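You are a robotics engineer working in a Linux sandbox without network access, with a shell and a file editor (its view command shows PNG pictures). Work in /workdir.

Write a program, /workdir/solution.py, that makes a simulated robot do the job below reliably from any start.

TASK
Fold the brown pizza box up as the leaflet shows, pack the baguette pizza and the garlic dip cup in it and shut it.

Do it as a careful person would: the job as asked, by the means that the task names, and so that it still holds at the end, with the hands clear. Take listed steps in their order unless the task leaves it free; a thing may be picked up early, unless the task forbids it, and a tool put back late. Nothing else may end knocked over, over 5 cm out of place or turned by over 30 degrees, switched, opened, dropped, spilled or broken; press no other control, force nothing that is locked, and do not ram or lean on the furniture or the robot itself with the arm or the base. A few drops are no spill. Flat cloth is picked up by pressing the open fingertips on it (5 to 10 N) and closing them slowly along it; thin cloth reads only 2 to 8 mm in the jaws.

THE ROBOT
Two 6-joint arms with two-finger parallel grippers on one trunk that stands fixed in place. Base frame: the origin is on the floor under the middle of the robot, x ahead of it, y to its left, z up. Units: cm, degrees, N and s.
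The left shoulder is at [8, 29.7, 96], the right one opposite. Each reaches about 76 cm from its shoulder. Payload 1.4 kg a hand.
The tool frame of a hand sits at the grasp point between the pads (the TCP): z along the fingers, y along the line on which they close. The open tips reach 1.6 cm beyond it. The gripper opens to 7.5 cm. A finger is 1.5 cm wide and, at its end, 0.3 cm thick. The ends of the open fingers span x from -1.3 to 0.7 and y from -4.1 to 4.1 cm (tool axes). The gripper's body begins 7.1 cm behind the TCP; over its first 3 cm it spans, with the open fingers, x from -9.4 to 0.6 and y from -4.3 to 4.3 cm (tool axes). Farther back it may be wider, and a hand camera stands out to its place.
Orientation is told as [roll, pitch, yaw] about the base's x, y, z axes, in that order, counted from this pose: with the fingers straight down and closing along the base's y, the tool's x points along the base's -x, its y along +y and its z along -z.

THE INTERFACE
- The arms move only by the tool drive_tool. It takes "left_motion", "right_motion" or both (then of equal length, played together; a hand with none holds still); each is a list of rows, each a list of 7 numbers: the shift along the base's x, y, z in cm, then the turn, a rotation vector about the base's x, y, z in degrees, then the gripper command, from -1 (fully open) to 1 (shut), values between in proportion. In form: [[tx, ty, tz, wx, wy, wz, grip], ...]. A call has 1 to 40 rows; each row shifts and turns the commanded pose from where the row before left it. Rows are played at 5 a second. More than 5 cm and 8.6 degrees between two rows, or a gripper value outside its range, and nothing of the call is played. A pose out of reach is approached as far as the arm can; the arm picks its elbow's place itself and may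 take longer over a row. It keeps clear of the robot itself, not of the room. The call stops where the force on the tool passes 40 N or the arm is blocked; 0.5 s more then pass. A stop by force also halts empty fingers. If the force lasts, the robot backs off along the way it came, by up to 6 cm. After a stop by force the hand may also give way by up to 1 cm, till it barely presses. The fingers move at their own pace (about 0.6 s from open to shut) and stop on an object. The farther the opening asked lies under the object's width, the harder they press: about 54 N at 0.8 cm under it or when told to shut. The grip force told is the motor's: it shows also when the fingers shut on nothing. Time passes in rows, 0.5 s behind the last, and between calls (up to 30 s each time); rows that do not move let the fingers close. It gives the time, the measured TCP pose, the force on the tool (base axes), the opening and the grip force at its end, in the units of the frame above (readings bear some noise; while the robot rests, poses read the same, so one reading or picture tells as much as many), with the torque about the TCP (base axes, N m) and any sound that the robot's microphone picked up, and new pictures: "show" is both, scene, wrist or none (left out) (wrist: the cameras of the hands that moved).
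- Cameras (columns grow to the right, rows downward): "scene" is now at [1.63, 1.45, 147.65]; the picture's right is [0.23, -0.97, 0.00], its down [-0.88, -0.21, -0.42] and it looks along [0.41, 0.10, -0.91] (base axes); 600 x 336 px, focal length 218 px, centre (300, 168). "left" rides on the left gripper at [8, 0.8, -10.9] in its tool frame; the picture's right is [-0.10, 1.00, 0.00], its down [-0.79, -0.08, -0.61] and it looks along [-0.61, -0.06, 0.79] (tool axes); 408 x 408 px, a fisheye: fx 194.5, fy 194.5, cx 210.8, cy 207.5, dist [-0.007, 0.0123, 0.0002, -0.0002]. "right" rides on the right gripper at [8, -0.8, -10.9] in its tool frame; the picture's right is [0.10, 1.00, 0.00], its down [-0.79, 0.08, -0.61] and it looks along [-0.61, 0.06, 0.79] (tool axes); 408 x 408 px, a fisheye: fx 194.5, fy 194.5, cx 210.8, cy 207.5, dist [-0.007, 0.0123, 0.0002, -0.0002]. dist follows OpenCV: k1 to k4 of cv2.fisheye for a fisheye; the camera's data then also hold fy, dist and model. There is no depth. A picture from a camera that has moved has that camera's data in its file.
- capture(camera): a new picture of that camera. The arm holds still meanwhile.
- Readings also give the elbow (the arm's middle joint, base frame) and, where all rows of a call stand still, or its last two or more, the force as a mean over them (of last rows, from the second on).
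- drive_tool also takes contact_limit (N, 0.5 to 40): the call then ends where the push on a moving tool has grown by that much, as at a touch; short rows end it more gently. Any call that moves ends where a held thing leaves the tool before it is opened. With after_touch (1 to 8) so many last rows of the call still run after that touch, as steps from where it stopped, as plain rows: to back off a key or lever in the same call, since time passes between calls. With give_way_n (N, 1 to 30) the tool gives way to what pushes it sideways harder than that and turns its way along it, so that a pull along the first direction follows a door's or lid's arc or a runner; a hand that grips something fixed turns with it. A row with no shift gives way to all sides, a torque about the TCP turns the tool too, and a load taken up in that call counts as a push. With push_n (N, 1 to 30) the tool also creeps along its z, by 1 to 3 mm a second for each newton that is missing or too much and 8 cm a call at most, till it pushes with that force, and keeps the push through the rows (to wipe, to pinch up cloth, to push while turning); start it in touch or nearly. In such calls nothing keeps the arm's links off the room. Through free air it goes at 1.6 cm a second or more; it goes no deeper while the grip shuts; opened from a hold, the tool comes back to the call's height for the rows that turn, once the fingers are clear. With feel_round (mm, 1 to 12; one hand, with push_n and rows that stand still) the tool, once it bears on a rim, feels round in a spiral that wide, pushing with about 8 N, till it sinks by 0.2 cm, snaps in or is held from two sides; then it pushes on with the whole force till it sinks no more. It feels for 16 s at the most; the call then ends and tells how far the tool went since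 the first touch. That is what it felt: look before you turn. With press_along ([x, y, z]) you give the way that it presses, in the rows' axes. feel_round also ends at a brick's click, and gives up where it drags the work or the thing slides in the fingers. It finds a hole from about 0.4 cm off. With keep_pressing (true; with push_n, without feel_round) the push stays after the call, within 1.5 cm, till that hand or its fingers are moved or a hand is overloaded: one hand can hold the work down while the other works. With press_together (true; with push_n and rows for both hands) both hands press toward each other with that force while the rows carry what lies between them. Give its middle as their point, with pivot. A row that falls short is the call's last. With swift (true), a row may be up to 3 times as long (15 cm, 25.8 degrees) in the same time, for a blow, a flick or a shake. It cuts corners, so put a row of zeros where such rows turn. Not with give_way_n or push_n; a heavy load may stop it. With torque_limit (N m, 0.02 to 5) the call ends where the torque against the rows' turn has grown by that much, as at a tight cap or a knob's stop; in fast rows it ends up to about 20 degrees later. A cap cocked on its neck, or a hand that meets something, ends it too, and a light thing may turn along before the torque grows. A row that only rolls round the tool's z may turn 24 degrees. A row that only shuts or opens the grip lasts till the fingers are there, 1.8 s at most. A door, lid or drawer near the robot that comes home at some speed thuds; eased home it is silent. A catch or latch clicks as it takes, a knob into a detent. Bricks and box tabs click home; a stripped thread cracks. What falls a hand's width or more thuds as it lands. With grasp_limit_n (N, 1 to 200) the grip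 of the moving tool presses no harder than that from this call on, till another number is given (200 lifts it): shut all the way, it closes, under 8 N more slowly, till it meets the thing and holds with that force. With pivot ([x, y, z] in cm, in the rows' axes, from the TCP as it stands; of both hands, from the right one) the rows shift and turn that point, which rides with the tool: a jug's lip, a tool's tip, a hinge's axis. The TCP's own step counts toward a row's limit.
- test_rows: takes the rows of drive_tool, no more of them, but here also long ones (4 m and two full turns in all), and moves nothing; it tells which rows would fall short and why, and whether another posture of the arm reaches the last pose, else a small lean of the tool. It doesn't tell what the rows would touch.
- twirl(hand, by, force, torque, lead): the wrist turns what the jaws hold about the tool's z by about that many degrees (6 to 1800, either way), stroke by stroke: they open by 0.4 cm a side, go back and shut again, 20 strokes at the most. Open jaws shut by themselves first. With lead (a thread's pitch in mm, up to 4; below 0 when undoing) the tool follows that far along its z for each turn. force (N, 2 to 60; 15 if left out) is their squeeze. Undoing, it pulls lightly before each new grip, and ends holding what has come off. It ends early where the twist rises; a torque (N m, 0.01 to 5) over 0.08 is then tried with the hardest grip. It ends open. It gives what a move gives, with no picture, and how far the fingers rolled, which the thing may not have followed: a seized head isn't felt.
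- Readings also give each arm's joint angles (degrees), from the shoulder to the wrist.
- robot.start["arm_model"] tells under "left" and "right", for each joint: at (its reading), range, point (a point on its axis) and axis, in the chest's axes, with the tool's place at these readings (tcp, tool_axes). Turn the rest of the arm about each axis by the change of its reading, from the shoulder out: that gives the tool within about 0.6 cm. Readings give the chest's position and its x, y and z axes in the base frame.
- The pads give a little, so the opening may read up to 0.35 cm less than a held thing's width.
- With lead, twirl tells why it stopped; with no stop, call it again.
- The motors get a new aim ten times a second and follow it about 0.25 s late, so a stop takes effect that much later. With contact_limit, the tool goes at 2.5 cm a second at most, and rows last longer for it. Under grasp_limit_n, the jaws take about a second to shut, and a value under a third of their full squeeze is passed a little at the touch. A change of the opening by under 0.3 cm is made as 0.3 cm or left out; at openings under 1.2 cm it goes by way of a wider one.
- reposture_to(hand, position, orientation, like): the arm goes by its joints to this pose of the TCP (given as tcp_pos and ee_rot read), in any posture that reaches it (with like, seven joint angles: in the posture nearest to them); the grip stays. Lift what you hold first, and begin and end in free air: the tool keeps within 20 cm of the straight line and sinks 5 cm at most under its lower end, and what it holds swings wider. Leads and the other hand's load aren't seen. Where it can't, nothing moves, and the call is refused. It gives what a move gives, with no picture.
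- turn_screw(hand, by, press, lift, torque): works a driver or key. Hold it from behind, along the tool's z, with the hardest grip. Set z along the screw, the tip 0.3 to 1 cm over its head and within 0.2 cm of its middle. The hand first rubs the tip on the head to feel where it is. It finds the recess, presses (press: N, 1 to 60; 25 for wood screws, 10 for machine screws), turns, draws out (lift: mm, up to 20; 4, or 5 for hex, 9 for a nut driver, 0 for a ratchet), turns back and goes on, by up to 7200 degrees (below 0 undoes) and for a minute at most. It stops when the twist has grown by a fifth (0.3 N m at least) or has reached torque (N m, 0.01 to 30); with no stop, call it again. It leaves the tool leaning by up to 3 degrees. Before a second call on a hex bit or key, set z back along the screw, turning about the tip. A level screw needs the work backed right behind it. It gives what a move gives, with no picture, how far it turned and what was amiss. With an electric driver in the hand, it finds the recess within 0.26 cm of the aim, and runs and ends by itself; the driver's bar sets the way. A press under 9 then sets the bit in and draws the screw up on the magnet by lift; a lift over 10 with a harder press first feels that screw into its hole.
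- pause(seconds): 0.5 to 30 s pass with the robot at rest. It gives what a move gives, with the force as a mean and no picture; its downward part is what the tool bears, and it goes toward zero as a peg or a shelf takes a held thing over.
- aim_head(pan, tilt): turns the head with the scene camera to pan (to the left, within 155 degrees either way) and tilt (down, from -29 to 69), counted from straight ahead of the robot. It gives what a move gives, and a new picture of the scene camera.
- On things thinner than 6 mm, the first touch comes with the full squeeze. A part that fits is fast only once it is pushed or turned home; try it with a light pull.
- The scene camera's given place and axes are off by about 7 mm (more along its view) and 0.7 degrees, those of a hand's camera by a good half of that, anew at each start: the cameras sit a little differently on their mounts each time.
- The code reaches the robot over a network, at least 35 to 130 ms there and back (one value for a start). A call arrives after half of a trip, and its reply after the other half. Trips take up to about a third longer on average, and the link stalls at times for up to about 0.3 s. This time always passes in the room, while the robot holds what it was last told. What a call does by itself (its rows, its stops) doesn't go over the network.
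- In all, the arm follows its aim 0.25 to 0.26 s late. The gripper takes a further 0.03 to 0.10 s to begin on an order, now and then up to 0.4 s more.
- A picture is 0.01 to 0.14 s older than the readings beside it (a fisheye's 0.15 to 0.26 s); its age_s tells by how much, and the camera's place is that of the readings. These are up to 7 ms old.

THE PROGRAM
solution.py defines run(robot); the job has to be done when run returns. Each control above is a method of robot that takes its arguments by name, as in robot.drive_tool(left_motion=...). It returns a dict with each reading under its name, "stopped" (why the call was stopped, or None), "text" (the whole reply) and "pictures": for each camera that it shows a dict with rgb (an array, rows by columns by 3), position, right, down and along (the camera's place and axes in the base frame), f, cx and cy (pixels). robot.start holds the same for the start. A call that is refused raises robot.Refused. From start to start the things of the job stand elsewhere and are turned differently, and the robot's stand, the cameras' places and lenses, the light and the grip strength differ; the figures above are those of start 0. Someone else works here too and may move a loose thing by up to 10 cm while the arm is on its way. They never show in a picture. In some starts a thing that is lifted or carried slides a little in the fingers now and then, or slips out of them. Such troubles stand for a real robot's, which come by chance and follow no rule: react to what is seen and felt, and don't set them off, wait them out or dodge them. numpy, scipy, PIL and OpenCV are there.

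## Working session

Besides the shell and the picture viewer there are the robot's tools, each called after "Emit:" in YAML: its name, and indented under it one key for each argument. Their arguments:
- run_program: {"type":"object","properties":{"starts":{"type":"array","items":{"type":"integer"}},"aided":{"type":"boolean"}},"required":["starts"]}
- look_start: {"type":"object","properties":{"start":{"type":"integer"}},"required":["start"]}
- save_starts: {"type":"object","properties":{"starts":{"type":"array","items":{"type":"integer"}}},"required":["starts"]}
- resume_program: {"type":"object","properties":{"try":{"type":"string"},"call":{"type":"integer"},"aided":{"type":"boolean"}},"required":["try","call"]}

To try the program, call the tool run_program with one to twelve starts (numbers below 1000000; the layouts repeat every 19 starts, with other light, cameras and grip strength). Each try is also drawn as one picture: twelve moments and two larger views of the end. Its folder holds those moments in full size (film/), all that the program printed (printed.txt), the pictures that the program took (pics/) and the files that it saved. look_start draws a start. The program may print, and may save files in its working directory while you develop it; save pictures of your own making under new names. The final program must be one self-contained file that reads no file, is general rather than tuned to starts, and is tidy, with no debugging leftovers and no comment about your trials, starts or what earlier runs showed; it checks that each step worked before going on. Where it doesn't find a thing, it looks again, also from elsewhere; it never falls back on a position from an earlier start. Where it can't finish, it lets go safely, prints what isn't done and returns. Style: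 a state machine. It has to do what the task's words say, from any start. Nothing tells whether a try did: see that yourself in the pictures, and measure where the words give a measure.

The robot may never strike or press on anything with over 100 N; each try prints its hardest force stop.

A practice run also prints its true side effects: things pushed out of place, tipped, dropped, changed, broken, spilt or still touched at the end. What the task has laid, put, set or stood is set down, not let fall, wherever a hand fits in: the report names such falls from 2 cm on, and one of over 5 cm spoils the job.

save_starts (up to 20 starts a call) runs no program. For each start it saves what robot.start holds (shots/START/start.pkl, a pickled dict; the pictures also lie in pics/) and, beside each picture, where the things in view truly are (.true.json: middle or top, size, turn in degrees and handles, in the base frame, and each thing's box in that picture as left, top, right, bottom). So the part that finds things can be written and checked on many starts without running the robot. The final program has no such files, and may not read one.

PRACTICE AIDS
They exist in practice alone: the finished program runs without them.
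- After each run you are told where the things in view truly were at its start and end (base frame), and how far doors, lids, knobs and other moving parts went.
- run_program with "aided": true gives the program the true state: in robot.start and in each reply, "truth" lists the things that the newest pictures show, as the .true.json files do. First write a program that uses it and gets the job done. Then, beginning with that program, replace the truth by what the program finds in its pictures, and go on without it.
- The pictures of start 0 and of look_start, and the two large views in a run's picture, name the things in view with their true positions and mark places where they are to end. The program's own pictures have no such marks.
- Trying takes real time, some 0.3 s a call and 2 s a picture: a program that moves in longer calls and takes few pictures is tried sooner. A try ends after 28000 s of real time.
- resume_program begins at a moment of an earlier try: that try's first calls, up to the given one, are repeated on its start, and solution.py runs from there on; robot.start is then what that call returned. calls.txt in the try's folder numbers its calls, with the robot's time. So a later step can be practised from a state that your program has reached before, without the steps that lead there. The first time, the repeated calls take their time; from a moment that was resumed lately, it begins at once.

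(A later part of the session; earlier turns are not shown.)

Emit:
run_program:
  starts: [82,83,84,85,86,87,89,90,91,92,96,97]
  aided: true

```text
start 82: the program ran to its end; ended at 1483 s after 587 calls; force stops 0; side effects: none; picture: runs/088_start82/film.png
truly, at the start (base frame, cm): brown pizza box middle [42.1, 22.4, 74.1], turned 25.0 degrees; baguette pizza middle [37.0, -10.3, 75.3], turned 50.0 degrees; brown pizza box inside top [42.1, 22.6, 74.3], turned 25.0 degrees; garlic dip cup middle [60.5, -10.5, 75.4], turned -176.0 degrees; brown pizza box left back ear middle [27.1, 28.3, 74.1], turned to 0.0 degrees (shut 90.0, open 0.0); brown pizza box left side middle [32.0, 17.7, 74.1], turned to 0.0 degrees (shut 90.0, open 0.0); brown pizza box back wall middle [37.2, 33.1, 74.1], turned to -0.0 degrees (shut 90.0, open 0.0); brown pizza box left lid wing middle [23.1, 39.2, 74.1], turned to 0.0 degrees (shut 90.0, open 0.0); brown pizza box lid middle [32.5, 43.2, 74.1], turned to 0.0 degrees (shut 90.0, open 0.0); brown pizza box left front ear middle [37.0, 6.9, 74.1], turned to 0.0 degrees (shut 90.0, open 0.0); brown pizza box right back ear middle [47.4, 37.7, 74.1], turned to 0.0 degrees (shut 90.0, open 0.0); brown pizza box front wall middle [47.1, 11.8, 74.1], turned to -0.0 degrees (shut 90.0, open 0.0); brown pizza box right side middle [52.3, 27.1, 74.1], turned to 0.0 degrees (shut 90.0, open 0.0); brown pizza box wall top middle [48.1, 9.5, 74.1], turned to 0.0 degrees (shut 90.0, open 0.0); brown pizza box right lid wing middle [41.7, 47.8, 74.1], turned to 0.0 degrees (shut 90.0, open 0.0); brown pizza box inner wall middle [49.1, 7.3, 74.1], turned to 0.0 degrees (shut 90.0, open 0.0)
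truly, at the end (base frame, cm): brown pizza box middle [39.0, 18.1, 74.1], turned 5.0 degrees; brown pizza box inside top [39.0, 18.3, 74.3], turned 5.0 degrees; brown pizza box left back ear middle [31.5, 26.6, 76.3], turned to 91.5 degrees (shut 90.0, open 0.0); brown pizza box back wall middle [38.1, 27.7, 76.3], turned to 88.5 degrees (shut 90.0, open 0.0); brown pizza box left lid wing middle [30.4, 17.7, 76.4], turned to 90.2 degrees (shut 90.0, open 0.0); brown pizza box left side middle [30.0, 17.3, 76.3], turned to 89.4 degrees (shut 90.0, open 0.0); brown pizza box lid middle [39.0, 18.7, 78.1], turned to 93.6 degrees (shut 90.0, open 0.0)
truly, parts that move: brown pizza box left back ear turns from 90 (shut) to 0 (open) degrees: 0 at the start, -30.3 to 161.9 on the way, 91.5 at the end; brown pizza box left side turns from 90 (shut) to 0 (open) degrees: 0 at the start, 0 to 147.3 on the way, 89.4 at the end; brown pizza box back wall turns from 90 (shut) to 0 (open) degrees: -0 at the start, -0.1 to 90.6 on the way, 88.5 at the end; brown pizza box left lid wing turns from 90 (shut) to 0 (open) degrees: 0 at the start, 0 to 157.8 on the way, 90.2 at the end; brown pizza box lid turns from 90 (shut) to 0 (open) degrees: 0 at the start, -0.7 to 93.6 on the way, 93.6 at the end; brown pizza box left front ear turns from 90 (shut) to 0 (open) degrees: 0 at the start, -30.4 to 153.7 on the way, 89.5 at the end; brown pizza box right back ear turns from 90 (shut) to 0 (open) degrees: 0 at the start, -31.9 to 161.9 on the way, 91.5 at the end; brown pizza box front wall turns from 90 (shut) to 0 (open) degrees: -0 at the start, -0.1 to 90.7 on the way, 89.4 at the end

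start 83: the program ran to its end; ended at 1573 s after 610 calls; force stops 1, the hardest at 40 N; side effects: none; picture: runs/088_start83/film.png
truly, at the start (base frame, cm): brown pizza box middle [40.7, 20.2, 74.1], turned 25.0 degrees; baguette pizza middle [38.6, -3.0, 75.3], turned 4.0 degrees; brown pizza box inside top [40.6, 20.4, 74.3], turned 25.0 degrees; garlic dip cup middle [39.2, -15.0, 75.4], turned -1.0 degrees; brown pizza box left back ear middle [25.6, 26.1, 74.1], turned to 0.0 degrees (shut 90.0, open 0.0); brown pizza box left side middle [30.5, 15.5, 74.1], turned to 0.0 degrees (shut 90.0, open 0.0); brown pizza box back wall middle [35.8, 30.9, 74.1], turned to -0.0 degrees (shut 90.0, open 0.0); brown pizza box left lid wing middle [21.6, 37.0, 74.1], turned to 0.0 degrees (shut 90.0, open 0.0); brown pizza box lid middle [31.1, 41.1, 74.1], turned to 0.0 degrees (shut 90.0, open 0.0); brown pizza box left front ear middle [35.5, 4.7, 74.1], turned to -0.0 degrees (shut 90.0, open 0.0); brown pizza box right back ear middle [45.9, 35.5, 74.1], turned to 0.0 degrees (shut 90.0, open 0.0); brown pizza box right side middle [50.8, 24.9, 74.1], turned to 0.0 degrees (shut 90.0, open 0.0); brown pizza box front wall middle [45.6, 9.6, 74.1], turned to -0.0 degrees (shut 90.0, open 0.0); brown pizza box wall top middle [46.6, 7.3, 74.1], turned to 0.0 degrees (shut 90.0, open 0.0); brown pizza box right lid wing middle [40.3, 45.6, 74.1], turned to 0.0 degrees (shut 90.0, open 0.0); brown pizza box inner wall middle [47.6, 5.1, 74.1], turned to 0.0 degrees (shut 90.0, open 0.0)
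truly, at the end (base frame, cm): brown pizza box middle [38.1, 17.1, 74.1], turned 7.0 degrees; brown pizza box inside top [38.1, 17.3, 74.3], turned 7.0 degrees; brown pizza box left back ear middle [30.5, 25.5, 76.3], turned to 89.4 degrees (shut 90.0, open 0.0); brown pizza box back wall middle [37.0, 26.7, 76.3], turned to 87.3 degrees (shut 90.0, open 0.0); brown pizza box left lid wing middle [29.5, 16.6, 76.4], turned to 88.3 degrees (shut 90.0, open 0.0); brown pizza box lid middle [38.1, 17.8, 78.1], turned to 94.8 degrees (shut 90.0, open 0.0); brown pizza box left side middle [29.1, 16.1, 76.3], turned to 89.7 degrees (shut 90.0, open 0.0)
truly, parts that move: brown pizza box left back ear turns from 90 (shut) to 0 (open) degrees: 0 at the start, -43.7 to 172 on the way, 89.4 at the end; brown pizza box left side turns from 90 (shut) to 0 (open) degrees: 0 at the start, 0 to 150.3 on the way, 89.7 at the end; brown pizza box back wall turns from 90 (shut) to 0 (open) degrees: -0 at the start, -0.1 to 90.6 on the way, 87.3 at the end; brown pizza box left lid wing turns from 90 (shut) to 0 (open) degrees: 0 at the start, 0 to 154.9 on the way, 88.3 at the end; brown pizza box lid turns from 90 (shut) to 0 (open) degrees: 0 at the start, -0.7 to 94.8 on the way, 94.8 at the end; brown pizza box left front ear turns from 90 (shut) to 0 (open) degrees: -0 at the start, -43.8 to 154.3 on the way, 89.5 at the end; brown pizza box right back ear turns from 90 (shut) to 0 (open) degrees: 0 at the start, -49.3 to 162.5 on the way, 89.4 at the end; brown pizza box right side turns from 90 (shut) to 0 (open) degrees: 0 at the start, 0 to 151.9 on the way, 89.8 at the end

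start 84: the program ran to its end; ended at 1617 s after 648 calls; force stops 0; side effects: none; picture: runs/088_start84/film.png
truly, at the start (base frame, cm): brown pizza box middle [39.1, -6.2, 74.1], turned 11.0 degrees; baguette pizza middle [56.2, -26.1, 75.3], turned 13.0 degrees; brown pizza box inside top [39.1, -6.0, 74.3], turned 11.0 degrees; garlic dip cup middle [60.8, -9.1, 75.4], turned 71.0 degrees; brown pizza box back wall middle [36.9, 5.3, 74.1], turned to -0.0 degrees (shut 90.0, open 0.0); brown pizza box left back ear middle [25.9, 3.2, 74.1], turned to 0.0 degrees (shut 90.0, open 0.0); brown pizza box lid middle [34.8, 16.3, 74.1], turned to 0.0 degrees (shut 90.0, open 0.0); brown pizza box left lid wing middle [24.7, 14.7, 74.1], turned to 0.0 degrees (shut 90.0, open 0.0); brown pizza box right back ear middle [47.9, 7.3, 74.1], turned to 0.0 degrees (shut 90.0, open 0.0); brown pizza box left side middle [28.1, -8.3, 74.1], turned to 0.0 degrees (shut 90.0, open 0.0); brown pizza box right lid wing middle [44.9, 18.5, 74.1], turned to 0.0 degrees (shut 90.0, open 0.0); brown pizza box lid flap middle [32.8, 26.9, 74.1], turned to 0.0 degrees (shut 90.0, open 0.0); brown pizza box right side middle [50.1, -4.1, 74.1], turned to 0.0 degrees (shut 90.0, open 0.0); brown pizza box front wall middle [41.3, -17.7, 74.1], turned to -0.0 degrees (shut 90.0, open 0.0); brown pizza box left front ear middle [30.3, -20.0, 74.1], turned to -0.0 degrees (shut 90.0, open 0.0); brown pizza box wall top middle [41.7, -20.2, 74.1], turned to 0.0 degrees (shut 90.0, open 0.0)
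truly, at the end (base frame, cm): brown pizza box inside top [38.7, 10.9, 74.3], turned 8.0 degrees; brown pizza box back wall middle [37.4, 20.3, 76.3], turned to 88.9 degrees (shut 90.0, open 0.0)
truly, parts that move: brown pizza box back wall turns from 90 (shut) to 0 (open) degrees: -0 at the start, -0.1 to 90.6 on the way, 88.9 at the end; brown pizza box left back ear turns from 90 (shut) to 0 (open) degrees: 0 at the start, -28.7 to 168.5 on the way, 92.1 at the end; brown pizza box lid turns from 90 (shut) to 0 (open) degrees: 0 at the start, -0.7 to 93.2 on the way, 93.2 at the end; brown pizza box left lid wing turns from 90 (shut) to 0 (open) degrees: 0 at the start, 0 to 156.4 on the way, 89.7 at the end; brown pizza box right back ear turns from 90 (shut) to 0 (open) degrees: 0 at the start, -34.6 to 161.2 on the way, 92 at the end; brown pizza box left side turns from 90 (shut) to 0 (open) degrees: 0 at the start, 0 to 147 on the way, 89.5 at the end; brown pizza box right lid wing turns from 90 (shut) to 0 (open) degrees: 0 at the start, 0 to 152.6 on the way, 88.2 at the end; brown pizza box lid flap turns from 90 (shut) to 0 (open) degrees: 0 at the start, 0 to 126.6 on the way, 86.8 at the end

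start 85: the program ran to its end; ended at 1648 s after 655 calls; force stops 0; side effects: none; picture: runs/088_start85/film.png
truly, at the start (base frame, cm): brown pizza box middle [43.5, 11.6, 74.1], turned -3.0 degrees; baguette pizza middle [38.4, -13.2, 75.3], turned -17.0 degrees; brown pizza box inside top [43.5, 11.7, 74.3], turned -3.0 degrees; garlic dip cup middle [60.5, -10.7, 75.4], turned 27.0 degrees; brown pizza box left side middle [32.3, 12.1, 74.1], turned to 0.0 degrees (shut 90.0, open 0.0); brown pizza box left back ear middle [32.9, 23.7, 74.1], turned to 0.0 degrees (shut 90.0, open 0.0); brown pizza box inner wall middle [42.8, -5.1, 74.1], turned to 0.0 degrees (shut 90.0, open 0.0); brown pizza box wall top middle [42.9, -2.6, 74.1], turned to 0.0 degrees (shut 90.0, open 0.0); brown pizza box left front ear middle [31.8, 0.2, 74.1], turned to -0.0 degrees (shut 90.0, open 0.0); brown pizza box back wall middle [44.1, 23.3, 74.1], turned to -0.0 degrees (shut 90.0, open 0.0); brown pizza box front wall middle [43.0, -0.1, 74.1], turned to -0.0 degrees (shut 90.0, open 0.0); brown pizza box left lid wing middle [34.4, 35.2, 74.1], turned to 0.0 degrees (shut 90.0, open 0.0); brown pizza box lid middle [44.6, 34.5, 74.1], turned to 0.0 degrees (shut 90.0, open 0.0); brown pizza box right front ear middle [54.2, -0.9, 74.1], turned to -0.0 degrees (shut 90.0, open 0.0); brown pizza box right side middle [54.7, 11.0, 74.1], turned to 0.0 degrees (shut 90.0, open 0.0); brown pizza box right back ear middle [55.3, 22.7, 74.1], turned to 0.0 degrees (shut 90.0, open 0.0)
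truly, at the end (base frame, cm): brown pizza box inside top [39.0, 15.2, 74.3], turned 4.0 degrees; brown pizza box back wall middle [38.3, 24.6, 76.3], turned to 88.5 degrees (shut 90.0, open 0.0); brown pizza box left lid wing middle [30.4, 14.8, 76.4], turned to 90.4 degrees (shut 90.0, open 0.0); brown pizza box left side middle [29.9, 14.4, 76.3], turned to 89.5 degrees (shut 90.0, open 0.0)
truly, parts that move: brown pizza box left side turns from 90 (shut) to 0 (open) degrees: 0 at the start, 0 to 148.1 on the way, 89.5 at the end; brown pizza box left back ear turns from 90 (shut) to 0 (open) degrees: 0 at the start, -33.3 to 163.2 on the way, 91.5 at the end; brown pizza box inner wall turns from 90 (shut) to 0 (open) degrees: 0 at the start, 0 to 109.2 on the way, 97.8 at the end; brown pizza box wall top turns from 90 (shut) to 0 (open) degrees: 0 at the start, 0 to 98.2 on the way, 81.2 at the end; brown pizza box left front ear turns from 90 (shut) to 0 (open) degrees: -0 at the start, -33.4 to 153.8 on the way, 89.5 at the end; brown pizza box back wall turns from 90 (shut) to 0 (open) degrees: -0 at the start, -0.1 to 90.6 on the way, 88.5 at the end; brown pizza box front wall turns from 90 (shut) to 0 (open) degrees: -0 at the start, -0.1 to 90.7 on the way, 89.4 at the end; brown pizza box left lid wing turns from 90 (shut) to 0 (open) degrees: 0 at the start, 0 to 157.7 on the way, 90.4 at the end

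start 86: the program ran to its end; ended at 1662 s after 665 calls; force stops 0; side effects: none; picture: runs/088_start86/film.png
truly, at the start (base frame, cm): brown pizza box middle [34.5, 10.6, 74.1], turned -26.0 degrees; baguette pizza middle [28.2, -17.6, 75.3], turned -13.0 degrees; brown pizza box inside top [34.6, 10.8, 74.3], turned -26.0 degrees; garlic dip cup middle [45.2, -21.9, 75.4], turned 39.0 degrees; brown pizza box left side middle [24.4, 15.6, 74.1], turned to 0.0 degrees (shut 90.0, open 0.0); brown pizza box left front ear middle [19.1, 4.9, 74.1], turned to -0.0 degrees (shut 90.0, open 0.0); brown pizza box front wall middle [29.2, 0.1, 74.1], turned to -0.0 degrees (shut 90.0, open 0.0); brown pizza box wall top middle [28.1, -2.1, 74.1], turned to 0.0 degrees (shut 90.0, open 0.0); brown pizza box inner wall middle [27.0, -4.3, 74.1], turned to 0.0 degrees (shut 90.0, open 0.0); brown pizza box left back ear middle [29.7, 26.0, 74.1], turned to 0.0 degrees (shut 90.0, open 0.0); brown pizza box back wall middle [39.7, 21.1, 74.1], turned to -0.0 degrees (shut 90.0, open 0.0); brown pizza box right side middle [44.5, 5.6, 74.1], turned to 0.0 degrees (shut 90.0, open 0.0); brown pizza box right front ear middle [39.2, -5.1, 74.1], turned to -0.0 degrees (shut 90.0, open 0.0); brown pizza box right back ear middle [49.7, 16.1, 74.1], turned to 0.0 degrees (shut 90.0, open 0.0); brown pizza box left lid wing middle [35.6, 36.0, 74.1], turned to 0.0 degrees (shut 90.0, open 0.0); brown pizza box lid middle [44.7, 31.1, 74.1], turned to 0.0 degrees (shut 90.0, open 0.0)
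truly, at the end (base frame, cm): brown pizza box inside top [38.3, 13.6, 74.3], turned 7.0 degrees; brown pizza box back wall middle [37.2, 23.0, 76.3], turned to 89.0 degrees (shut 90.0, open 0.0); folded green t-shirt middle [39.2, 80.8, 76.9], turned -89.0 degrees
truly, parts that move: brown pizza box left side turns from 90 (shut) to 0 (open) degrees: 0 at the start, 0 to 147.3 on the way, 89.4 at the end; brown pizza box left front ear turns from 90 (shut) to 0 (open) degrees: -0 at the start, -30.2 to 151.5 on the way, 89.5 at the end; brown pizza box front wall turns from 90 (shut) to 0 (open) degrees: -0 at the start, -0.1 to 90.8 on the way, 89.4 at the end; brown pizza box wall top turns from 90 (shut) to 0 (open) degrees: 0 at the start, 0 to 97.8 on the way, 80.6 at the end; brown pizza box inner wall turns from 90 (shut) to 0 (open) degrees: 0 at the start, 0 to 109.3 on the way, 98.6 at the end; brown pizza box left back ear turns from 90 (shut) to 0 (open) degrees: 0 at the start, -30.2 to 169 on the way, 92.3 at the end; brown pizza box back wall turns from 90 (shut) to 0 (open) degrees: -0 at the start, -0.1 to 90.6 on the way, 89 at the end; brown pizza box right side turns from 90 (shut) to 0 (open) degrees: 0 at the start, 0 to 150 on the way, 89.4 at the end

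start 87: the program ran to its end; ended at 1634 s after 645 calls; force stops 0; side effects: none; picture: runs/088_start87/film.png
truly, at the start (base frame, cm): brown pizza box middle [39.0, 11.8, 74.1], turned -16.0 degrees; baguette pizza middle [40.6, -14.3, 75.3], turned 107.0 degrees; brown pizza box inside top [39.1, 12.0, 74.3], turned -16.0 degrees; garlic dip cup middle [65.2, -0.2, 75.4], turned -2.0 degrees; brown pizza box left side middle [28.2, 14.9, 74.1], turned to 0.0 degrees (shut 90.0, open 0.0); brown pizza box left front ear middle [25.0, 3.4, 74.1], turned to -0.0 degrees (shut 90.0, open 0.0); brown pizza box left back ear middle [31.5, 26.1, 74.1], turned to 0.0 degrees (shut 90.0, open 0.0); brown pizza box front wall middle [35.8, 0.6, 74.1], turned to -0.0 degrees (shut 90.0, open 0.0); brown pizza box back wall middle [42.2, 23.1, 74.1], turned to -0.0 degrees (shut 90.0, open 0.0); brown pizza box wall top middle [35.1, -1.8, 74.1], turned to 0.0 degrees (shut 90.0, open 0.0); brown pizza box inner wall middle [34.5, -4.2, 74.1], turned to 0.0 degrees (shut 90.0, open 0.0); brown pizza box right side middle [49.8, 8.8, 74.1], turned to 0.0 degrees (shut 90.0, open 0.0); brown pizza box right front ear middle [46.5, -2.7, 74.1], turned to -0.0 degrees (shut 90.0, open 0.0); brown pizza box right back ear middle [53.0, 20.0, 74.1], turned to 0.0 degrees (shut 90.0, open 0.0); brown pizza box left lid wing middle [35.5, 37.0, 74.1], turned to 0.0 degrees (shut 90.0, open 0.0); brown pizza box lid middle [45.3, 33.9, 74.1], turned to 0.0 degrees (shut 90.0, open 0.0)
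truly, at the end (base frame, cm): brown pizza box middle [38.4, 5.4, 74.1], turned 7.0 degrees; brown pizza box inside top [38.4, 5.5, 74.3], turned 7.0 degrees
truly, parts that move: brown pizza box left side turns from 90 (shut) to 0 (open) degrees: 0 at the start, 0 to 146.9 on the way, 89.4 at the end; brown pizza box left front ear turns from 90 (shut) to 0 (open) degrees: -0 at the start, -29.2 to 155.5 on the way, 89.5 at the end; brown pizza box left back ear turns from 90 (shut) to 0 (open) degrees: 0 at the start, -29.1 to 167.4 on the way, 92.8 at the end; brown pizza box front wall turns from 90 (shut) to 0 (open) degrees: -0 at the start, -0.1 to 90.8 on the way, 89.4 at the end; brown pizza box back wall turns from 90 (shut) to 0 (open) degrees: -0 at the start, -0.1 to 90.7 on the way, 89.4 at the end; brown pizza box wall top turns from 90 (shut) to 0 (open) degrees: 0 at the start, 0 to 97.3 on the way, 80.4 at the end; brown pizza box inner wall turns from 90 (shut) to 0 (open) degrees: 0 at the start, 0 to 109 on the way, 98.5 at the end; brown pizza box right side turns from 90 (shut) to 0 (open) degrees: 0 at the start, 0 to 148.4 on the way, 89.4 at the end

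start 89: the program ran to its end; ended at 1452 s after 570 calls; force stops 0; side effects: none; picture: runs/088_start89/film.png
truly, at the start (base frame, cm): brown pizza box middle [43.5, 12.5, 74.1], turned 3.0 degrees; baguette pizza middle [39.5, -15.5, 75.3], turned 109.0 degrees; brown pizza box inside top [43.5, 12.6, 74.3], turned 3.0 degrees; garlic dip cup middle [62.0, -10.5, 75.4], turned 31.0 degrees; brown pizza box left side middle [32.3, 11.9, 74.1], turned to 0.0 degrees (shut 90.0, open 0.0); brown pizza box left back ear middle [31.7, 23.5, 74.1], turned to 0.0 degrees (shut 90.0, open 0.0); brown pizza box back wall middle [42.9, 24.2, 74.1], turned to -0.0 degrees (shut 90.0, open 0.0); brown pizza box left front ear middle [32.9, 0.0, 74.1], turned to -0.0 degrees (shut 90.0, open 0.0); brown pizza box inner wall middle [44.4, -4.2, 74.1], turned to 0.0 degrees (shut 90.0, open 0.0); brown pizza box wall top middle [44.2, -1.7, 74.1], turned to 0.0 degrees (shut 90.0, open 0.0); brown pizza box front wall middle [44.1, 0.7, 74.1], turned to -0.0 degrees (shut 90.0, open 0.0); brown pizza box left lid wing middle [32.1, 35.1, 74.1], turned to 0.0 degrees (shut 90.0, open 0.0); brown pizza box right side middle [54.7, 13.0, 74.1], turned to 0.0 degrees (shut 90.0, open 0.0); brown pizza box lid middle [42.3, 35.4, 74.1], turned to 0.0 degrees (shut 90.0, open 0.0); brown pizza box right back ear middle [54.1, 24.7, 74.1], turned to 0.0 degrees (shut 90.0, open 0.0); brown pizza box right front ear middle [55.3, 1.1, 74.1], turned to -0.0 degrees (shut 90.0, open 0.0)
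truly, at the end (base frame, cm): brown pizza box middle [40.6, 14.8, 74.1], turned 0.0 degrees; brown pizza box inside top [40.6, 14.9, 74.3], turned 0.0 degrees; brown pizza box left back ear middle [33.9, 24.0, 76.3], turned to 89.3 degrees (shut 90.0, open 0.0); brown pizza box back wall middle [40.6, 24.4, 76.3], turned to 87.4 degrees (shut 90.0, open 0.0); brown pizza box left lid wing middle [32.0, 15.1, 76.7], turned to 88.7 degrees (shut 90.0, open 0.0)
truly, parts that move: brown pizza box left side turns from 90 (shut) to 0 (open) degrees: 0 at the start, 0 to 149.9 on the way, 89.4 at the end; brown pizza box left back ear turns from 90 (shut) to 0 (open) degrees: 0 at the start, -41.3 to 152.2 on the way, 89.3 at the end; brown pizza box back wall turns from 90 (shut) to 0 (open) degrees: -0 at the start, -0.1 to 90.6 on the way, 87.4 at the end; brown pizza box left front ear turns from 90 (shut) to 0 (open) degrees: -0 at the start, -41.4 to 152.3 on the way, 89.5 at the end; brown pizza box inner wall turns from 90 (shut) to 0 (open) degrees: 0 at the start, 0 to 109.5 on the way, 98.9 at the end; brown pizza box wall top turns from 90 (shut) to 0 (open) degrees: 0 at the start, 0 to 97.2 on the way, 80 at the end; brown pizza box front wall turns from 90 (shut) to 0 (open) degrees: -0 at the start, -0.1 to 90.9 on the way, 89.4 at the end; brown pizza box left lid wing turns from 90 (shut) to 0 (open) degrees: 0 at the start, 0 to 153.9 on the way, 88.7 at the end

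start 90: the program ran to its end; ended at 1401 s after 565 calls; force stops 0; side effects: none; picture: runs/088_start90/film.png
truly, at the start (base frame, cm): brown pizza box middle [42.3, 7.5, 74.1], turned 5.0 degrees; baguette pizza middle [42.9, -18.7, 75.3], turned 151.0 degrees; brown pizza box inside top [42.3, 7.6, 74.3], turned 5.0 degrees; garlic dip cup middle [59.8, -13.9, 75.4], turned -13.0 degrees; brown pizza box lid flap middle [39.4, 41.0, 74.1], turned to 0.0 degrees (shut 90.0, open 0.0); brown pizza box left lid wing middle [30.1, 29.7, 74.1], turned to 0.0 degrees (shut 90.0, open 0.0); brown pizza box lid middle [40.4, 30.3, 74.1], turned to 0.0 degrees (shut 90.0, open 0.0); brown pizza box left back ear middle [30.2, 18.1, 74.1], turned to 0.0 degrees (shut 90.0, open 0.0); brown pizza box right lid wing middle [50.6, 31.5, 74.1], turned to 0.0 degrees (shut 90.0, open 0.0); brown pizza box back wall middle [41.3, 19.2, 74.1], turned to -0.0 degrees (shut 90.0, open 0.0); brown pizza box right back ear middle [52.5, 20.1, 74.1], turned to 0.0 degrees (shut 90.0, open 0.0)
truly, at the end (base frame, cm): brown pizza box middle [40.3, 14.0, 74.1], turned 5.0 degrees; baguette pizza middle [40.0, 11.2, 75.6], turned -154.0 degrees; brown pizza box inside top [40.3, 14.2, 74.3], turned 5.0 degrees; brown pizza box left back ear middle [32.9, 22.5, 76.3], turned to 92.0 degrees (shut 90.0, open 0.0); brown pizza box back wall middle [39.4, 23.6, 76.3], turned to 88.8 degrees (shut 90.0, open 0.0)
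truly, parts that move: brown pizza box lid flap turns from 90 (shut) to 0 (open) degrees: 0 at the start, 0 to 127.4 on the way, 86.8 at the end; brown pizza box left lid wing turns from 90 (shut) to 0 (open) degrees: 0 at the start, 0 to 157.4 on the way, 89.7 at the end; brown pizza box lid turns from 90 (shut) to 0 (open) degrees: 0 at the start, -0.6 to 93.2 on the way, 93.2 at the end; brown pizza box left back ear turns from 90 (shut) to 0 (open) degrees: 0 at the start, -22.8 to 168.9 on the way, 92 at the end; brown pizza box right lid wing turns from 90 (shut) to 0 (open) degrees: 0 at the start, 0 to 154.5 on the way, 88.8 at the end; brown pizza box back wall turns from 90 (shut) to 0 (open) degrees: -0 at the start, -0.1 to 90.6 on the way, 88.8 at the end; brown pizza box right back ear turns from 90 (shut) to 0 (open) degrees: 0 at the start, -28 to 160.5 on the way, 91.9 at the end; brown pizza box right side turns from 90 (shut) to 0 (open) degrees: 0 at the start, 0 to 148.2 on the way, 89.5 at the end

start 91: the program ran to its end; ended at 2002 s after 806 calls; force stops 0; side effects: none; picture: runs/088_start91/film.png
truly, at the start (base frame, cm): brown pizza box middle [38.2, 20.7, 74.1], turned 2.0 degrees; baguette pizza middle [28.8, -8.0, 75.3], turned -141.0 degrees; brown pizza box inside top [38.2, 20.9, 74.3], turned 2.0 degrees; garlic dip cup middle [46.4, -4.7, 75.4], turned -157.0 degrees; brown pizza box back wall middle [37.7, 32.4, 74.1], turned to -0.0 degrees (shut 90.0, open 0.0); brown pizza box left back ear middle [26.5, 31.9, 74.1], turned to 0.0 degrees (shut 90.0, open 0.0); brown pizza box left side middle [27.0, 20.3, 74.1], turned to 0.0 degrees (shut 90.0, open 0.0); brown pizza box lid middle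 [37.3, 43.6, 74.1], turned to 0.0 degrees (shut 90.0, open 0.0); brown pizza box right back ear middle [48.9, 32.8, 74.1], turned to 0.0 degrees (shut 90.0, open 0.0); brown pizza box left lid wing middle [27.0, 43.5, 74.1], turned to 0.0 degrees (shut 90.0, open 0.0); brown pizza box right side middle [49.4, 21.1, 74.1], turned to 0.0 degrees (shut 90.0, open 0.0); brown pizza box right lid wing middle [47.5, 44.3, 74.1], turned to 0.0 degrees (shut 90.0, open 0.0); brown pizza box front wall middle [38.6, 9.0, 74.1], turned to -0.0 degrees (shut 90.0, open 0.0); brown pizza box left front ear middle [27.4, 8.3, 74.1], turned to -0.0 degrees (shut 90.0, open 0.0); brown pizza box wall top middle [38.7, 6.5, 74.1], turned to 0.0 degrees (shut 90.0, open 0.0); brown pizza box lid flap middle [36.8, 54.4, 74.1], turned to 0.0 degrees (shut 90.0, open 0.0)
truly, at the end (base frame, cm): brown pizza box middle [39.8, 17.9, 74.1], turned 16.0 degrees; brown pizza box inside top [39.7, 18.0, 74.3], turned 16.0 degrees; brown pizza box left back ear middle [30.9, 24.9, 76.3], turned to 91.4 degrees (shut 90.0, open 0.0); brown pizza box back wall middle [37.2, 27.1, 76.3], turned to 88.5 degrees (shut 90.0, open 0.0); brown pizza box lid middle [39.6, 18.5, 78.1], turned to 93.5 degrees (shut 90.0, open 0.0); brown pizza box left lid wing middle [31.4, 15.9, 76.4], turned to 89.6 degrees (shut 90.0, open 0.0); brown pizza box left side middle [31.1, 15.4, 76.3], turned to 89.4 degrees (shut 90.0, open 0.0)
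truly, parts that move: brown pizza box back wall turns from 90 (shut) to 0 (open) degrees: -0 at the start, -0.1 to 90.6 on the way, 88.5 at the end; brown pizza box left back ear turns from 90 (shut) to 0 (open) degrees: 0 at the start, -28.3 to 164 on the way, 91.4 at the end; brown pizza box left side turns from 90 (shut) to 0 (open) degrees: 0 at the start, 0 to 146.8 on the way, 89.4 at the end; brown pizza box lid turns from 90 (shut) to 0 (open) degrees: 0 at the start, -0.9 to 93.5 on the way, 93.5 at the end; brown pizza box right back ear turns from 90 (shut) to 0 (open) degrees: 0 at the start, -50.3 to 159.7 on the way, 91.3 at the end; brown pizza box left lid wing turns from 90 (shut) to 0 (open) degrees: 0 at the start, 0 to 156 on the way, 89.6 at the end; brown pizza box right side turns from 90 (shut) to 0 (open) degrees: 0 at the start, 0 to 152.4 on the way, 89.4 at the end; brown pizza box right lid wing turns from 90 (shut) to 0 (open) degrees: 0 at the start, 0 to 152.8 on the way, 88.2 at the end

start 92: the program ran to its end; ended at 1665 s after 678 calls; force stops 0; side effects: none; picture: runs/088_start92/film.png
truly, at the start (base frame, cm): brown pizza box middle [45.1, 22.1, 74.1], turned 18.0 degrees; baguette pizza middle [49.3, -10.5, 75.3], turned 20.0 degrees; brown pizza box inside top [45.1, 22.2, 74.3], turned 18.0 degrees; garlic dip cup middle [52.3, -1.1, 75.4], turned 179.0 degrees; brown pizza box lid flap middle [34.7, 54.1, 74.1], turned to 0.0 degrees (shut 90.0, open 0.0); brown pizza box left lid wing middle [28.2, 41.0, 74.1], turned to 0.0 degrees (shut 90.0, open 0.0); brown pizza box lid middle [38.0, 43.9, 74.1], turned to 0.0 degrees (shut 90.0, open 0.0); brown pizza box right lid wing middle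 [47.7, 47.3, 74.1], turned to 0.0 degrees (shut 90.0, open 0.0); brown pizza box left back ear middle [30.9, 29.7, 74.1], turned to 0.0 degrees (shut 90.0, open 0.0); brown pizza box back wall middle [41.5, 33.2, 74.1], turned to -0.0 degrees (shut 90.0, open 0.0); brown pizza box right back ear middle [52.2, 36.6, 74.1], turned to 0.0 degrees (shut 90.0, open 0.0); folded green t-shirt middle [44.1, 90.8, 76.9], turned -89.0 degrees; folded green t-shirt middle [44.8, 91.1, 74.9], turned -91.0 degrees
truly, at the end (base frame, cm): brown pizza box middle [38.3, 16.1, 74.1], turned 8.0 degrees; brown pizza box inside top [38.3, 16.3, 74.3], turned 8.0 degrees; brown pizza box left back ear middle [30.5, 24.4, 76.3], turned to 89.4 degrees (shut 90.0, open 0.0); brown pizza box back wall middle [37.0, 25.7, 76.3], turned to 87.2 degrees (shut 90.0, open 0.0); brown pizza box left lid wing middle [29.7, 15.4, 76.4], turned to 88.0 degrees (shut 90.0, open 0.0); brown pizza box lid middle [38.2, 16.8, 78.1], turned to 94.9 degrees (shut 90.0, open 0.0); brown pizza box left side middle [29.3, 14.9, 76.3], turned to 89.8 degrees (shut 90.0, open 0.0)
truly, parts that move: brown pizza box lid flap turns from 90 (shut) to 0 (open) degrees: 0 at the start, 0 to 126.2 on the way, 84.8 at the end; brown pizza box left lid wing turns from 90 (shut) to 0 (open) degrees: 0 at the start, 0 to 152.9 on the way, 88 at the end; brown pizza box lid turns from 90 (shut) to 0 (open) degrees: 0 at the start, -0.7 to 94.9 on the way, 94.9 at the end; brown pizza box right lid wing turns from 90 (shut) to 0 (open) degrees: 0 at the start, 0 to 152.5 on the way, 87.9 at the end; brown pizza box left back ear turns from 90 (shut) to 0 (open) degrees: 0 at the start, -46.8 to 172 on the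 way, 89.4 at the end; brown pizza box back wall turns from 90 (shut) to 0 (open) degrees: -0 at the start, -0.1 to 90.6 on the way, 87.2 at the end; brown pizza box right back ear turns from 90 (shut) to 0 (open) degrees: 0 at the start, -51 to 151.2 on the way, 89.4 at the end; brown pizza box right side turns from 90 (shut) to 0 (open) degrees: 0 at the start, 0 to 152.3 on the way, 89.5 at the end

start 96: the program ran to its end; ended at 1497 s after 602 calls; force stops 0; side effects: none; picture: runs/088_start96/film.png
truly, at the start (base frame, cm): brown pizza box middle [48.4, 15.7, 74.1], turned -8.0 degrees; baguette pizza middle [40.5, -15.4, 75.3], turned 47.0 degrees; brown pizza box inside top [48.5, 15.9, 74.3], turned -8.0 degrees; garlic dip cup middle [66.9, -14.9, 75.4], turned 3.0 degrees; brown pizza box left side middle [37.3, 17.3, 74.1], turned to 0.0 degrees (shut 90.0, open 0.0); brown pizza box left back ear middle [39.0, 28.8, 74.1], turned to 0.0 degrees (shut 90.0, open 0.0); brown pizza box left front ear middle [35.7, 5.5, 74.1], turned to -0.0 degrees (shut 90.0, open 0.0); brown pizza box back wall middle [50.1, 27.3, 74.1], turned to -0.0 degrees (shut 90.0, open 0.0); brown pizza box front wall middle [46.8, 4.1, 74.1], turned to -0.0 degrees (shut 90.0, open 0.0); brown pizza box wall top middle [46.4, 1.6, 74.1], turned to 0.0 degrees (shut 90.0, open 0.0); brown pizza box inner wall middle [46.1, -0.8, 74.1], turned to 0.0 degrees (shut 90.0, open 0.0); brown pizza box left lid wing middle [41.6, 40.1, 74.1], turned to 0.0 degrees (shut 90.0, open 0.0); brown pizza box right side middle [59.5, 14.1, 74.1], turned to 0.0 degrees (shut 90.0, open 0.0); brown pizza box lid middle [51.7, 38.4, 74.1], turned to 0.0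 degrees (shut 90.0, open 0.0); brown pizza box right back ear middle [61.2, 25.6, 74.1], turned to 0.0 degrees (shut 90.0, open 0.0); brown pizza box right front ear middle [57.8, 2.3, 74.1], turned to -0.0 degrees (shut 90.0, open 0.0)
truly, at the end (base frame, cm): brown pizza box inside top [39.3, 14.6, 74.3], turned 0.0 degrees; brown pizza box back wall middle [39.4, 24.0, 76.3], turned to 89.2 degrees (shut 90.0, open 0.0)
truly, parts that move: brown pizza box left side turns from 90 (shut) to 0 (open) degrees: 0 at the start, 0 to 147.7 on the way, 89.4 at the end; brown pizza box left back ear turns from 90 (shut) to 0 (open) degrees: 0 at the start, -32.8 to 165.3 on the way, 92.1 at the end; brown pizza box left front ear turns from 90 (shut) to 0 (open) degrees: -0 at the start, -32.8 to 147.1 on the way, 89.5 at the end; brown pizza box back wall turns from 90 (shut) to 0 (open) degrees: -0 at the start, -0.1 to 90.6 on the way, 89.2 at the end; brown pizza box front wall turns from 90 (shut) to 0 (open) degrees: -0 at the start, -0.1 to 90.9 on the way, 89.4 at the end; brown pizza box wall top turns from 90 (shut) to 0 (open) degrees: 0 at the start, 0 to 97.6 on the way, 81.3 at the end; brown pizza box inner wall turns from 90 (shut) to 0 (open) degrees: 0 at the start, 0 to 108.9 on the way, 97.9 at the end; brown pizza box left lid wing turns from 90 (shut) to 0 (open) degrees: 0 at the start, 0 to 153.3 on the way, 88.4 at the end

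start 97: the program ran to its end; ended at 1460 s after 583 calls; force stops 0; side effects: none; picture: runs/088_start97/film.png
truly, at the start (base frame, cm): brown pizza box middle [39.1, 21.7, 74.1], turned 15.0 degrees; baguette pizza middle [30.0, -1.8, 75.3], turned -38.0 degrees; brown pizza box inside top [39.1, 21.8, 74.3], turned 15.0 degrees; garlic dip cup middle [57.3, -10.7, 75.4], turned -122.0 degrees; brown pizza box left side middle [28.3, 18.8, 74.1], turned to 0.0 degrees (shut 90.0, open 0.0); brown pizza box back wall middle [36.2, 33.0, 74.1], turned to -0.0 degrees (shut 90.0, open 0.0); brown pizza box left back ear middle [25.4, 30.1, 74.1], turned to 0.0 degrees (shut 90.0, open 0.0); brown pizza box right side middle [50.0, 24.5, 74.1], turned to 0.0 degrees (shut 90.0, open 0.0); brown pizza box front wall middle [42.1, 10.3, 74.1], turned to -0.0 degrees (shut 90.0, open 0.0); brown pizza box left front ear middle [31.3, 7.3, 74.1], turned to -0.0 degrees (shut 90.0, open 0.0); brown pizza box right back ear middle [47.0, 35.8, 74.1], turned to 0.0 degrees (shut 90.0, open 0.0); brown pizza box wall top middle [42.8, 7.9, 74.1], turned to 0.0 degrees (shut 90.0, open 0.0); brown pizza box lid middle [33.3, 43.8, 74.1], turned to 0.0 degrees (shut 90.0, open 0.0); brown pizza box inner wall middle [43.4, 5.6, 74.1], turned to 0.0 degrees (shut 90.0, open 0.0); brown pizza box left lid wing middle [23.3, 41.5, 74.1], turned to 0.0 degrees (shut 90.0, open 0.0); brown pizza box right front ear middle [53.0, 13.0, 74.1], turned to -0.0 degrees (shut 90.0, open 0.0)
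truly, at the end (base frame, cm): brown pizza box middle [39.0, 15.8, 74.1], turned 5.0 degrees; brown pizza box inside top [39.0, 15.9, 74.3], turned 5.0 degrees; brown pizza box left back ear middle [31.7, 24.4, 76.3], turned to 89.4 degrees (shut 90.0, open 0.0); brown pizza box back wall middle [38.2, 25.4, 76.3], turned to 87.4 degrees (shut 90.0, open 0.0); brown pizza box left lid wing middle [30.4, 15.5, 76.4], turned to 88.3 degrees (shut 90.0, open 0.0); brown pizza box left side middle [30.0, 15.0, 76.3], turned to 90.3 degrees (shut 90.0, open 0.0)
truly, parts that move: brown pizza box left side turns from 90 (shut) to 0 (open) degrees: 0 at the start, 0 to 152.7 on the way, 90.3 at the end; brown pizza box back wall turns from 90 (shut) to 0 (open) degrees: -0 at the start, -0.1 to 90.6 on the way, 87.4 at the end; brown pizza box left back ear turns from 90 (shut) to 0 (open) degrees: 0 at the start, -52.5 to 167.4 on the way, 89.4 at the end; brown pizza box right side turns from 90 (shut) to 0 (open) degrees: 0 at the start, 0 to 150 on the way, 89.5 at the end; brown pizza box front wall turns from 90 (shut) to 0 (open) degrees: -0 at the start, -0.1 to 90.7 on the way, 89.4 at the end; brown pizza box left front ear turns from 90 (shut) to 0 (open) degrees: -0 at the start, -52.5 to 158.8 on the way, 89.6 at the end; brown pizza box right back ear turns from 90 (shut) to 0 (open) degrees: 0 at the start, -42.1 to 164.6 on the way, 89.3 at the end; brown pizza box wall top turns from 90 (shut) to 0 (open) degrees: 0 at the start, 0 to 97.8 on the way, 81.5 at the end
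```

```bash
cd /workdir && ./S 088; grep -h reseat runs/088*/log.txt; grep -h "find " runs/088*/log.txt | awk 'NF>7' | cut -c1-150 | head -40
```

```text
088_start82 11s 2s [#301 ! left hand out of reach, approached as far as the arm ] 2s 16s 
    END t=1483 #587 back=88 wing-=90 lid=94 wing+=88 flap=86
088_start83 [#91 ! stopped in row 4 (left hand): the force on the tool pa] 13s 2s 2s 15s 
    END t=1573 #610 back=87 wing-=88 lid=95 wing+=88 flap=85
088_start84 14s 2s 2s [#329 ! left hand out of reach, approached as far as the arm ] 19s 
    END t=1617 #648 back=89 lid=93 wing-=90 wing+=88 flap=87
088_start85 12s 2s 2s 22s 
    END t=1648 #655 back=88 wing-=90 lid=94 flap=86 wing+=88
088_start86 12s 2s 2s [#421 ! left hand out of reach, approached as far as the arm ] [#421 ! stopped in row 8 (left hand): the arm was blocked (ha] [#433 ! left hand out of reach, approached as far as the arm ] 18s 
    END t=1662 #665 back=89 wing-=94 lid=93 flap=87 wing+=88
088_start87 11s 2s [#339 ! left hand out of reach, approached as far as the arm ] 3s 14s 
    pack: the cup has been moved [#627 ! left hand out of reach, approached as far as the arm ] 
    END t=1634 #645 back=89 wing-=89 lid=93 flap=87 wing+=88
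088_start89 11s 2s 2s 17s 
    END t=1451 #570 back=87 wing-=89 lid=93 flap=87 wing+=88
088_start90 11s 2s 2s 15s 
    END t=1401 #565 flap=87 wing-=90 lid=93 wing+=89 back=89
088_start91 12s [#249 ! right hand out of reach, approached as far as the arm] [#250 ! right hand out of reach, approached as far as the arm] [#251 ! right hand out of reach, approached as far as the arm] 
    fold_ears: the right hand does not get to its place 2s 
    roll_front: the arms cannot reach for the next move 1s 1s [#501 ! left hand out of reach, approached as far as the arm ] 23s 
    END t=2002 #806 back=88 lid=94 wing-=90 wing+=88 flap=86
088_start92 14s 2s 2s [#431 ! left hand out of reach, approached as far as the arm ] [#455 ! left hand out of reach, approached as far as the arm ] [#455 ! stopped in row 8 (left hand): the arm was blocked (ha] [#471 ! left hand out of reach, approached as far as the arm ] 16s [#661 ! left hand out of reach, approached as far as the arm ] 
    END t=1665 #678 flap=85 wing-=88 lid=95 wing+=88 back=87
088_start96 13s 2s [#334 ! left hand out of reach, approached as far as the arm ] [#335 ! left hand out of reach, approached as far as the arm ] [#336 ! left hand out of reach, approached as far as the arm ] 2s 14s [#525 ! left hand out of reach, approached as far as the arm ] [#526 ! left hand out of reach, approached as far as the arm ] 
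    END t=1497 #602 back=89 wing-=88 lid=93 flap=87 wing+=89
088_start97 13s 1s 3s 15s 
    END t=1459 #583 back=87 lid=95 wing-=88 flap=85 wing+=89
  reseat -7.7 -8.8 4.7 bears -7.3 -8.7 4.7
  reseat -7.7 -8.8 4.7 bears -7.8 -8.6 4.5
  reseat -7.7 -8.8 4.7 bears -8.1 -8.9 4.5
  reseat -7.7 -8.8 4.7 bears -7.9 -8.8 4.5
  reseat -7.7 -8.8 4.7 bears -7.9 -8.9 4.5
  reseat -7.6 -9.1 4.7 bears -7.6 -8.6 4.7
  reseat -7.7 -8.8 4.7 bears -8.0 -9.0 4.6
  reseat -7.7 -8.8 4.7 bears -7.8 -8.9 4.6
  reseat -6.8 -9.3 4.7 bears -7.8 -8.7 4.3
  reseat -7.6 -8.4 4.7 bears -7.6 -8.7 4.4
  reseat -7.7 -8.8 4.7 bears -8.1 -8.8 4.4
  reseat -7.7 -8.8 4.7 bears -7.9 -9.0 4.4
  #610 find True 0.5 0.0 -0.0 -0.3 bear-=94/89
  #648 find True 0.5 -0.6 -0.2 -0.1 lid=89/93 flap=68/87
  #665 find True -0.7 0.5 0.1 -0.6 bear+=86/92 lid=84/93 flap=71/87
  #567 find True -0.0 0.3 -0.2 -0.3 flap=71/66
  #597 find True 0.2 0.4 -0.1 -0.0 flap=70/66
  #617 find True 0.2 0.5 -0.1 -0.0 flap=71/66
  #645 find True 0.2 0.5 -0.1 -0.3 lid=86/93 flap=70/87
  #570 find True -0.4 -0.1 -0.2 0.5 bear-=83/89
  #502 find True -0.2 -0.3 0.1 -0.4 lid=10/2 back=30/38
  #519 find True -0.2 -0.4 0.2 -0.4 lid=10/2 back=30/38
  #540 find True -0.1 -0.3 0.2 -0.4 lid=10/2 back=30/38
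  #565 find True -0.2 -0.1 0.2 0.2 flap=72/87 lid=87/93
  #255 find True 0.4 -0.2 0.2 -0.4 bear-=77/90
  #353 find True 0.3 -0.3 0.1 -0.1 top=-0/9 inner=14/3
  #806 find True 0.3 -0.2 0.2 -0.5 lid=89/94 flap=69/86
  #678 find True 0.3 -0.3 0.2 -0.3 flap=70/85 lid=88/95 bear-=95/89 bear+=83/89
  #602 find True 0.5 -0.3 0.1 -0.2 bear+=88/92
```

View /workdir/runs/088_start91/film.png

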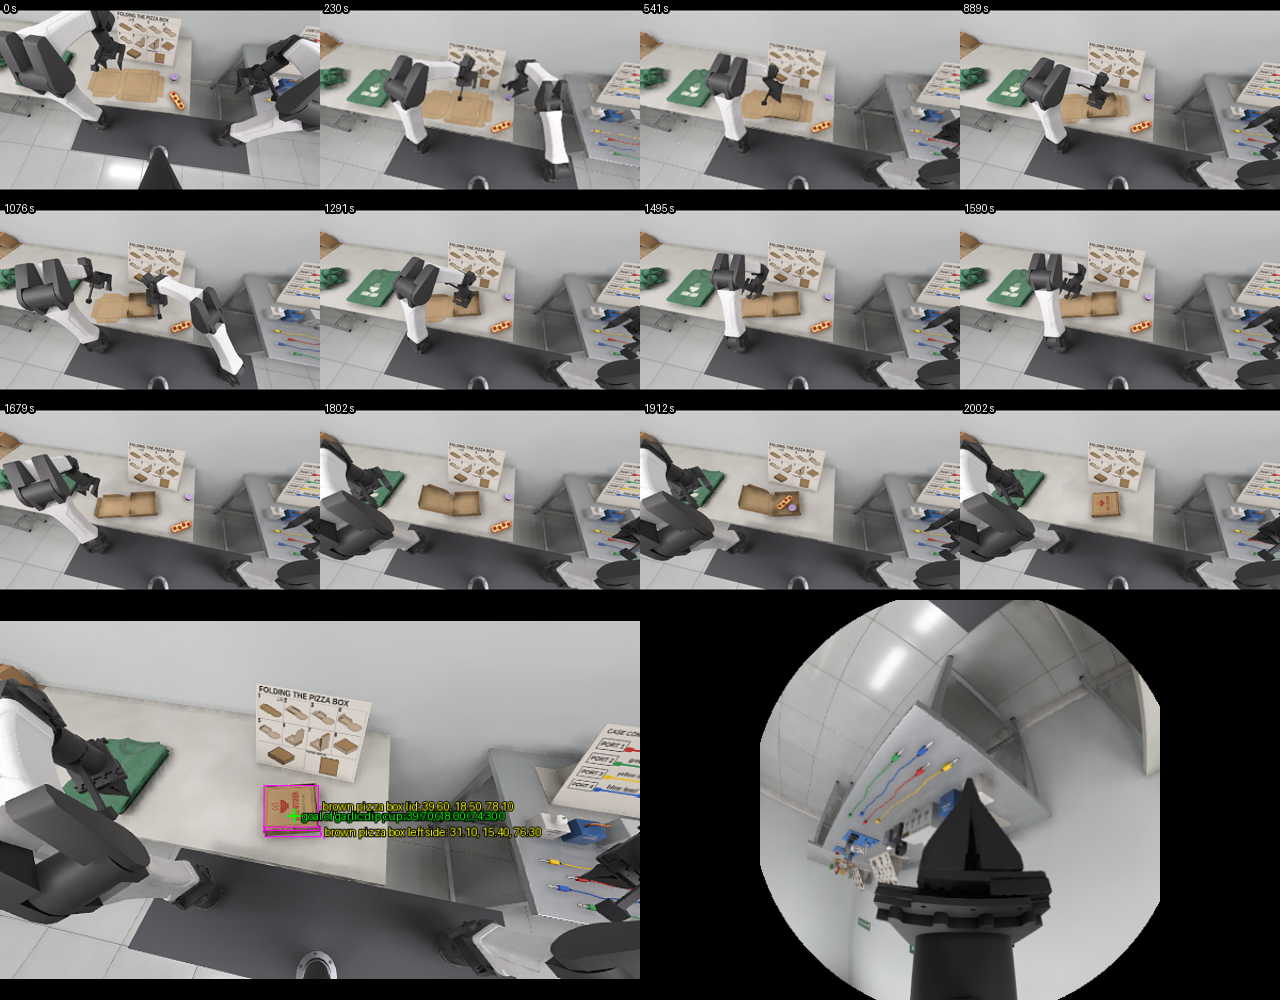

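```bash
cd /workdir && grep -n -B3 -A4 "#421 \|#433 " runs/088_start86/log.txt | cut -c1-190 | head -40; grep -B2 -A3 "#455 " runs/088_start92/log.txt | cut -c1-190;  grep -B3 -A3 "#91 " runs/088_start83/log.txt | cut -c1-190; grep -B6 -A6 "#249 " runs/088_start91/log.txt | cut -c1-190; sed -n '420,423p' runs/088_start86/calls.txt | cut -c1-400
```

```text
144-  #413 see l ok 124 0.99 -0.7 0.4 -0.1 -0.3 top=86/80~0 inner=93/99~0
145-STROKE #418 t1034 from 0 end 30 3.0 0.0 -1.0 1.0 inset 0.77 z 0.14 skew -1.1
146-  felt 0.77
147:  #421 ! left hand out of reach, approached as far as the arm can: row 7 (row 7: the arm would meet the robot's body; s
148:  #421 ! stopped in row 8 (left hand): the arm was blocked (hand on something outside); the commanded pose is now the m
149:  -> #421 
150-STROKE #430 t1059 from 1 end 30 0.0 0.0 -1.0 0.9 inset 1.11 z 0.01 skew -0.4
151-  felt 1.67
152:  #433 ! left hand out of reach, approached as far as the arm can: row 6 (row 6: the arm would meet the robot's body; s
153:  -> #433 
154-STROKE #443 t1086 from 2 end 30 3.0 0.0 -1.0 1.0 inset 0.87 z 0.04 skew 0.1
155-  felt 0.74
156-  -> #446 wing-=7
157-  #448 see l ok 311 0.97 -0.8 0.4 -0.0 -0.2 top=86/80~0 inner=93/99~0 wing-=4/7~3
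STROKE #452 t1085 from 1 end 30 3.0 0.0 -1.0 1.0 inset 1.11 z 0.16 skew -0.8
  felt 1.30
  #455 ! left hand out of reach, approached as far as the arm can: row 7 (row 7: the arm would meet the robot's body; s
  #455 ! stopped in row 8 (left hand): the arm was blocked (hand on something outside); the commanded pose is now the m
  -> #455 
  #463 see l ok 210 1.02 0.3 -0.4 0.1 0.3 wing-=4/0~2 top=86/81~0 inner=93/98~0
STROKE #468 t1114 from 4 end 30 3.0 0.0 -1.0 0.9 inset 1.00 z 0.07 skew -0.2
  felt 1.56
  -> #81 side+=24
STROKE #88 t219 from 23 end 110 0.0 0.0 1.0 1.0 inset 2.99 z 0.10 skew 0.0
  felt 2.78
  #91 ! stopped in row 4 (left hand): the force on the tool passed its limit at 40 N (the readings are from after the 
  -> #91 side+=38
STROKE #103 t253 from 39 end 110 0.0 0.0 1.0 1.0 inset 3.42 z 0.11 skew 0.0
  -> #106 side+=57
STROKE #113 t274 from 56 end 132 0.0 0.0 1.0 1.0 inset 4.58 z 0.18 skew 0.0
=== fold_ears at #192 t=472 #192 
EAR fear+ #205 side+=79 fear+=74
EAR fear- #219 side-=81 fear-=84
  #234 see l ok 133 0.99 0.3 -0.2 0.2 -0.6 bear+=59/88~28
  #236 see l ok 147 0.99 0.4 -0.1 0.1 -0.5 bear+=85/88~2
EAR bear+ #236 bear+=88 side+=76
  #249 ! right hand out of reach, approached as far as the arm can: row 10 (row 10: the arm would meet the other arm; s
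  #250 ! right hand out of reach, approached as far as the arm can: row 1 (row 1: the arm would meet the other arm; sho
  #251 ! right hand out of reach, approached as far as the arm can: row 1 (row 1: the arm would meet the other arm; sho
fold_ears: the right hand does not get to its place
  #255 find True 0.4 -0.2 0.2 -0.4 bear-=77/90
=== fold_ears at #255 t=650 #255 bear-=90
EAR fear+ #255 
420 1039.5 s drive_tool
421 1041.5 s drive_tool
422 1046.3 s drive_tool
423 1046.4 s capture
```

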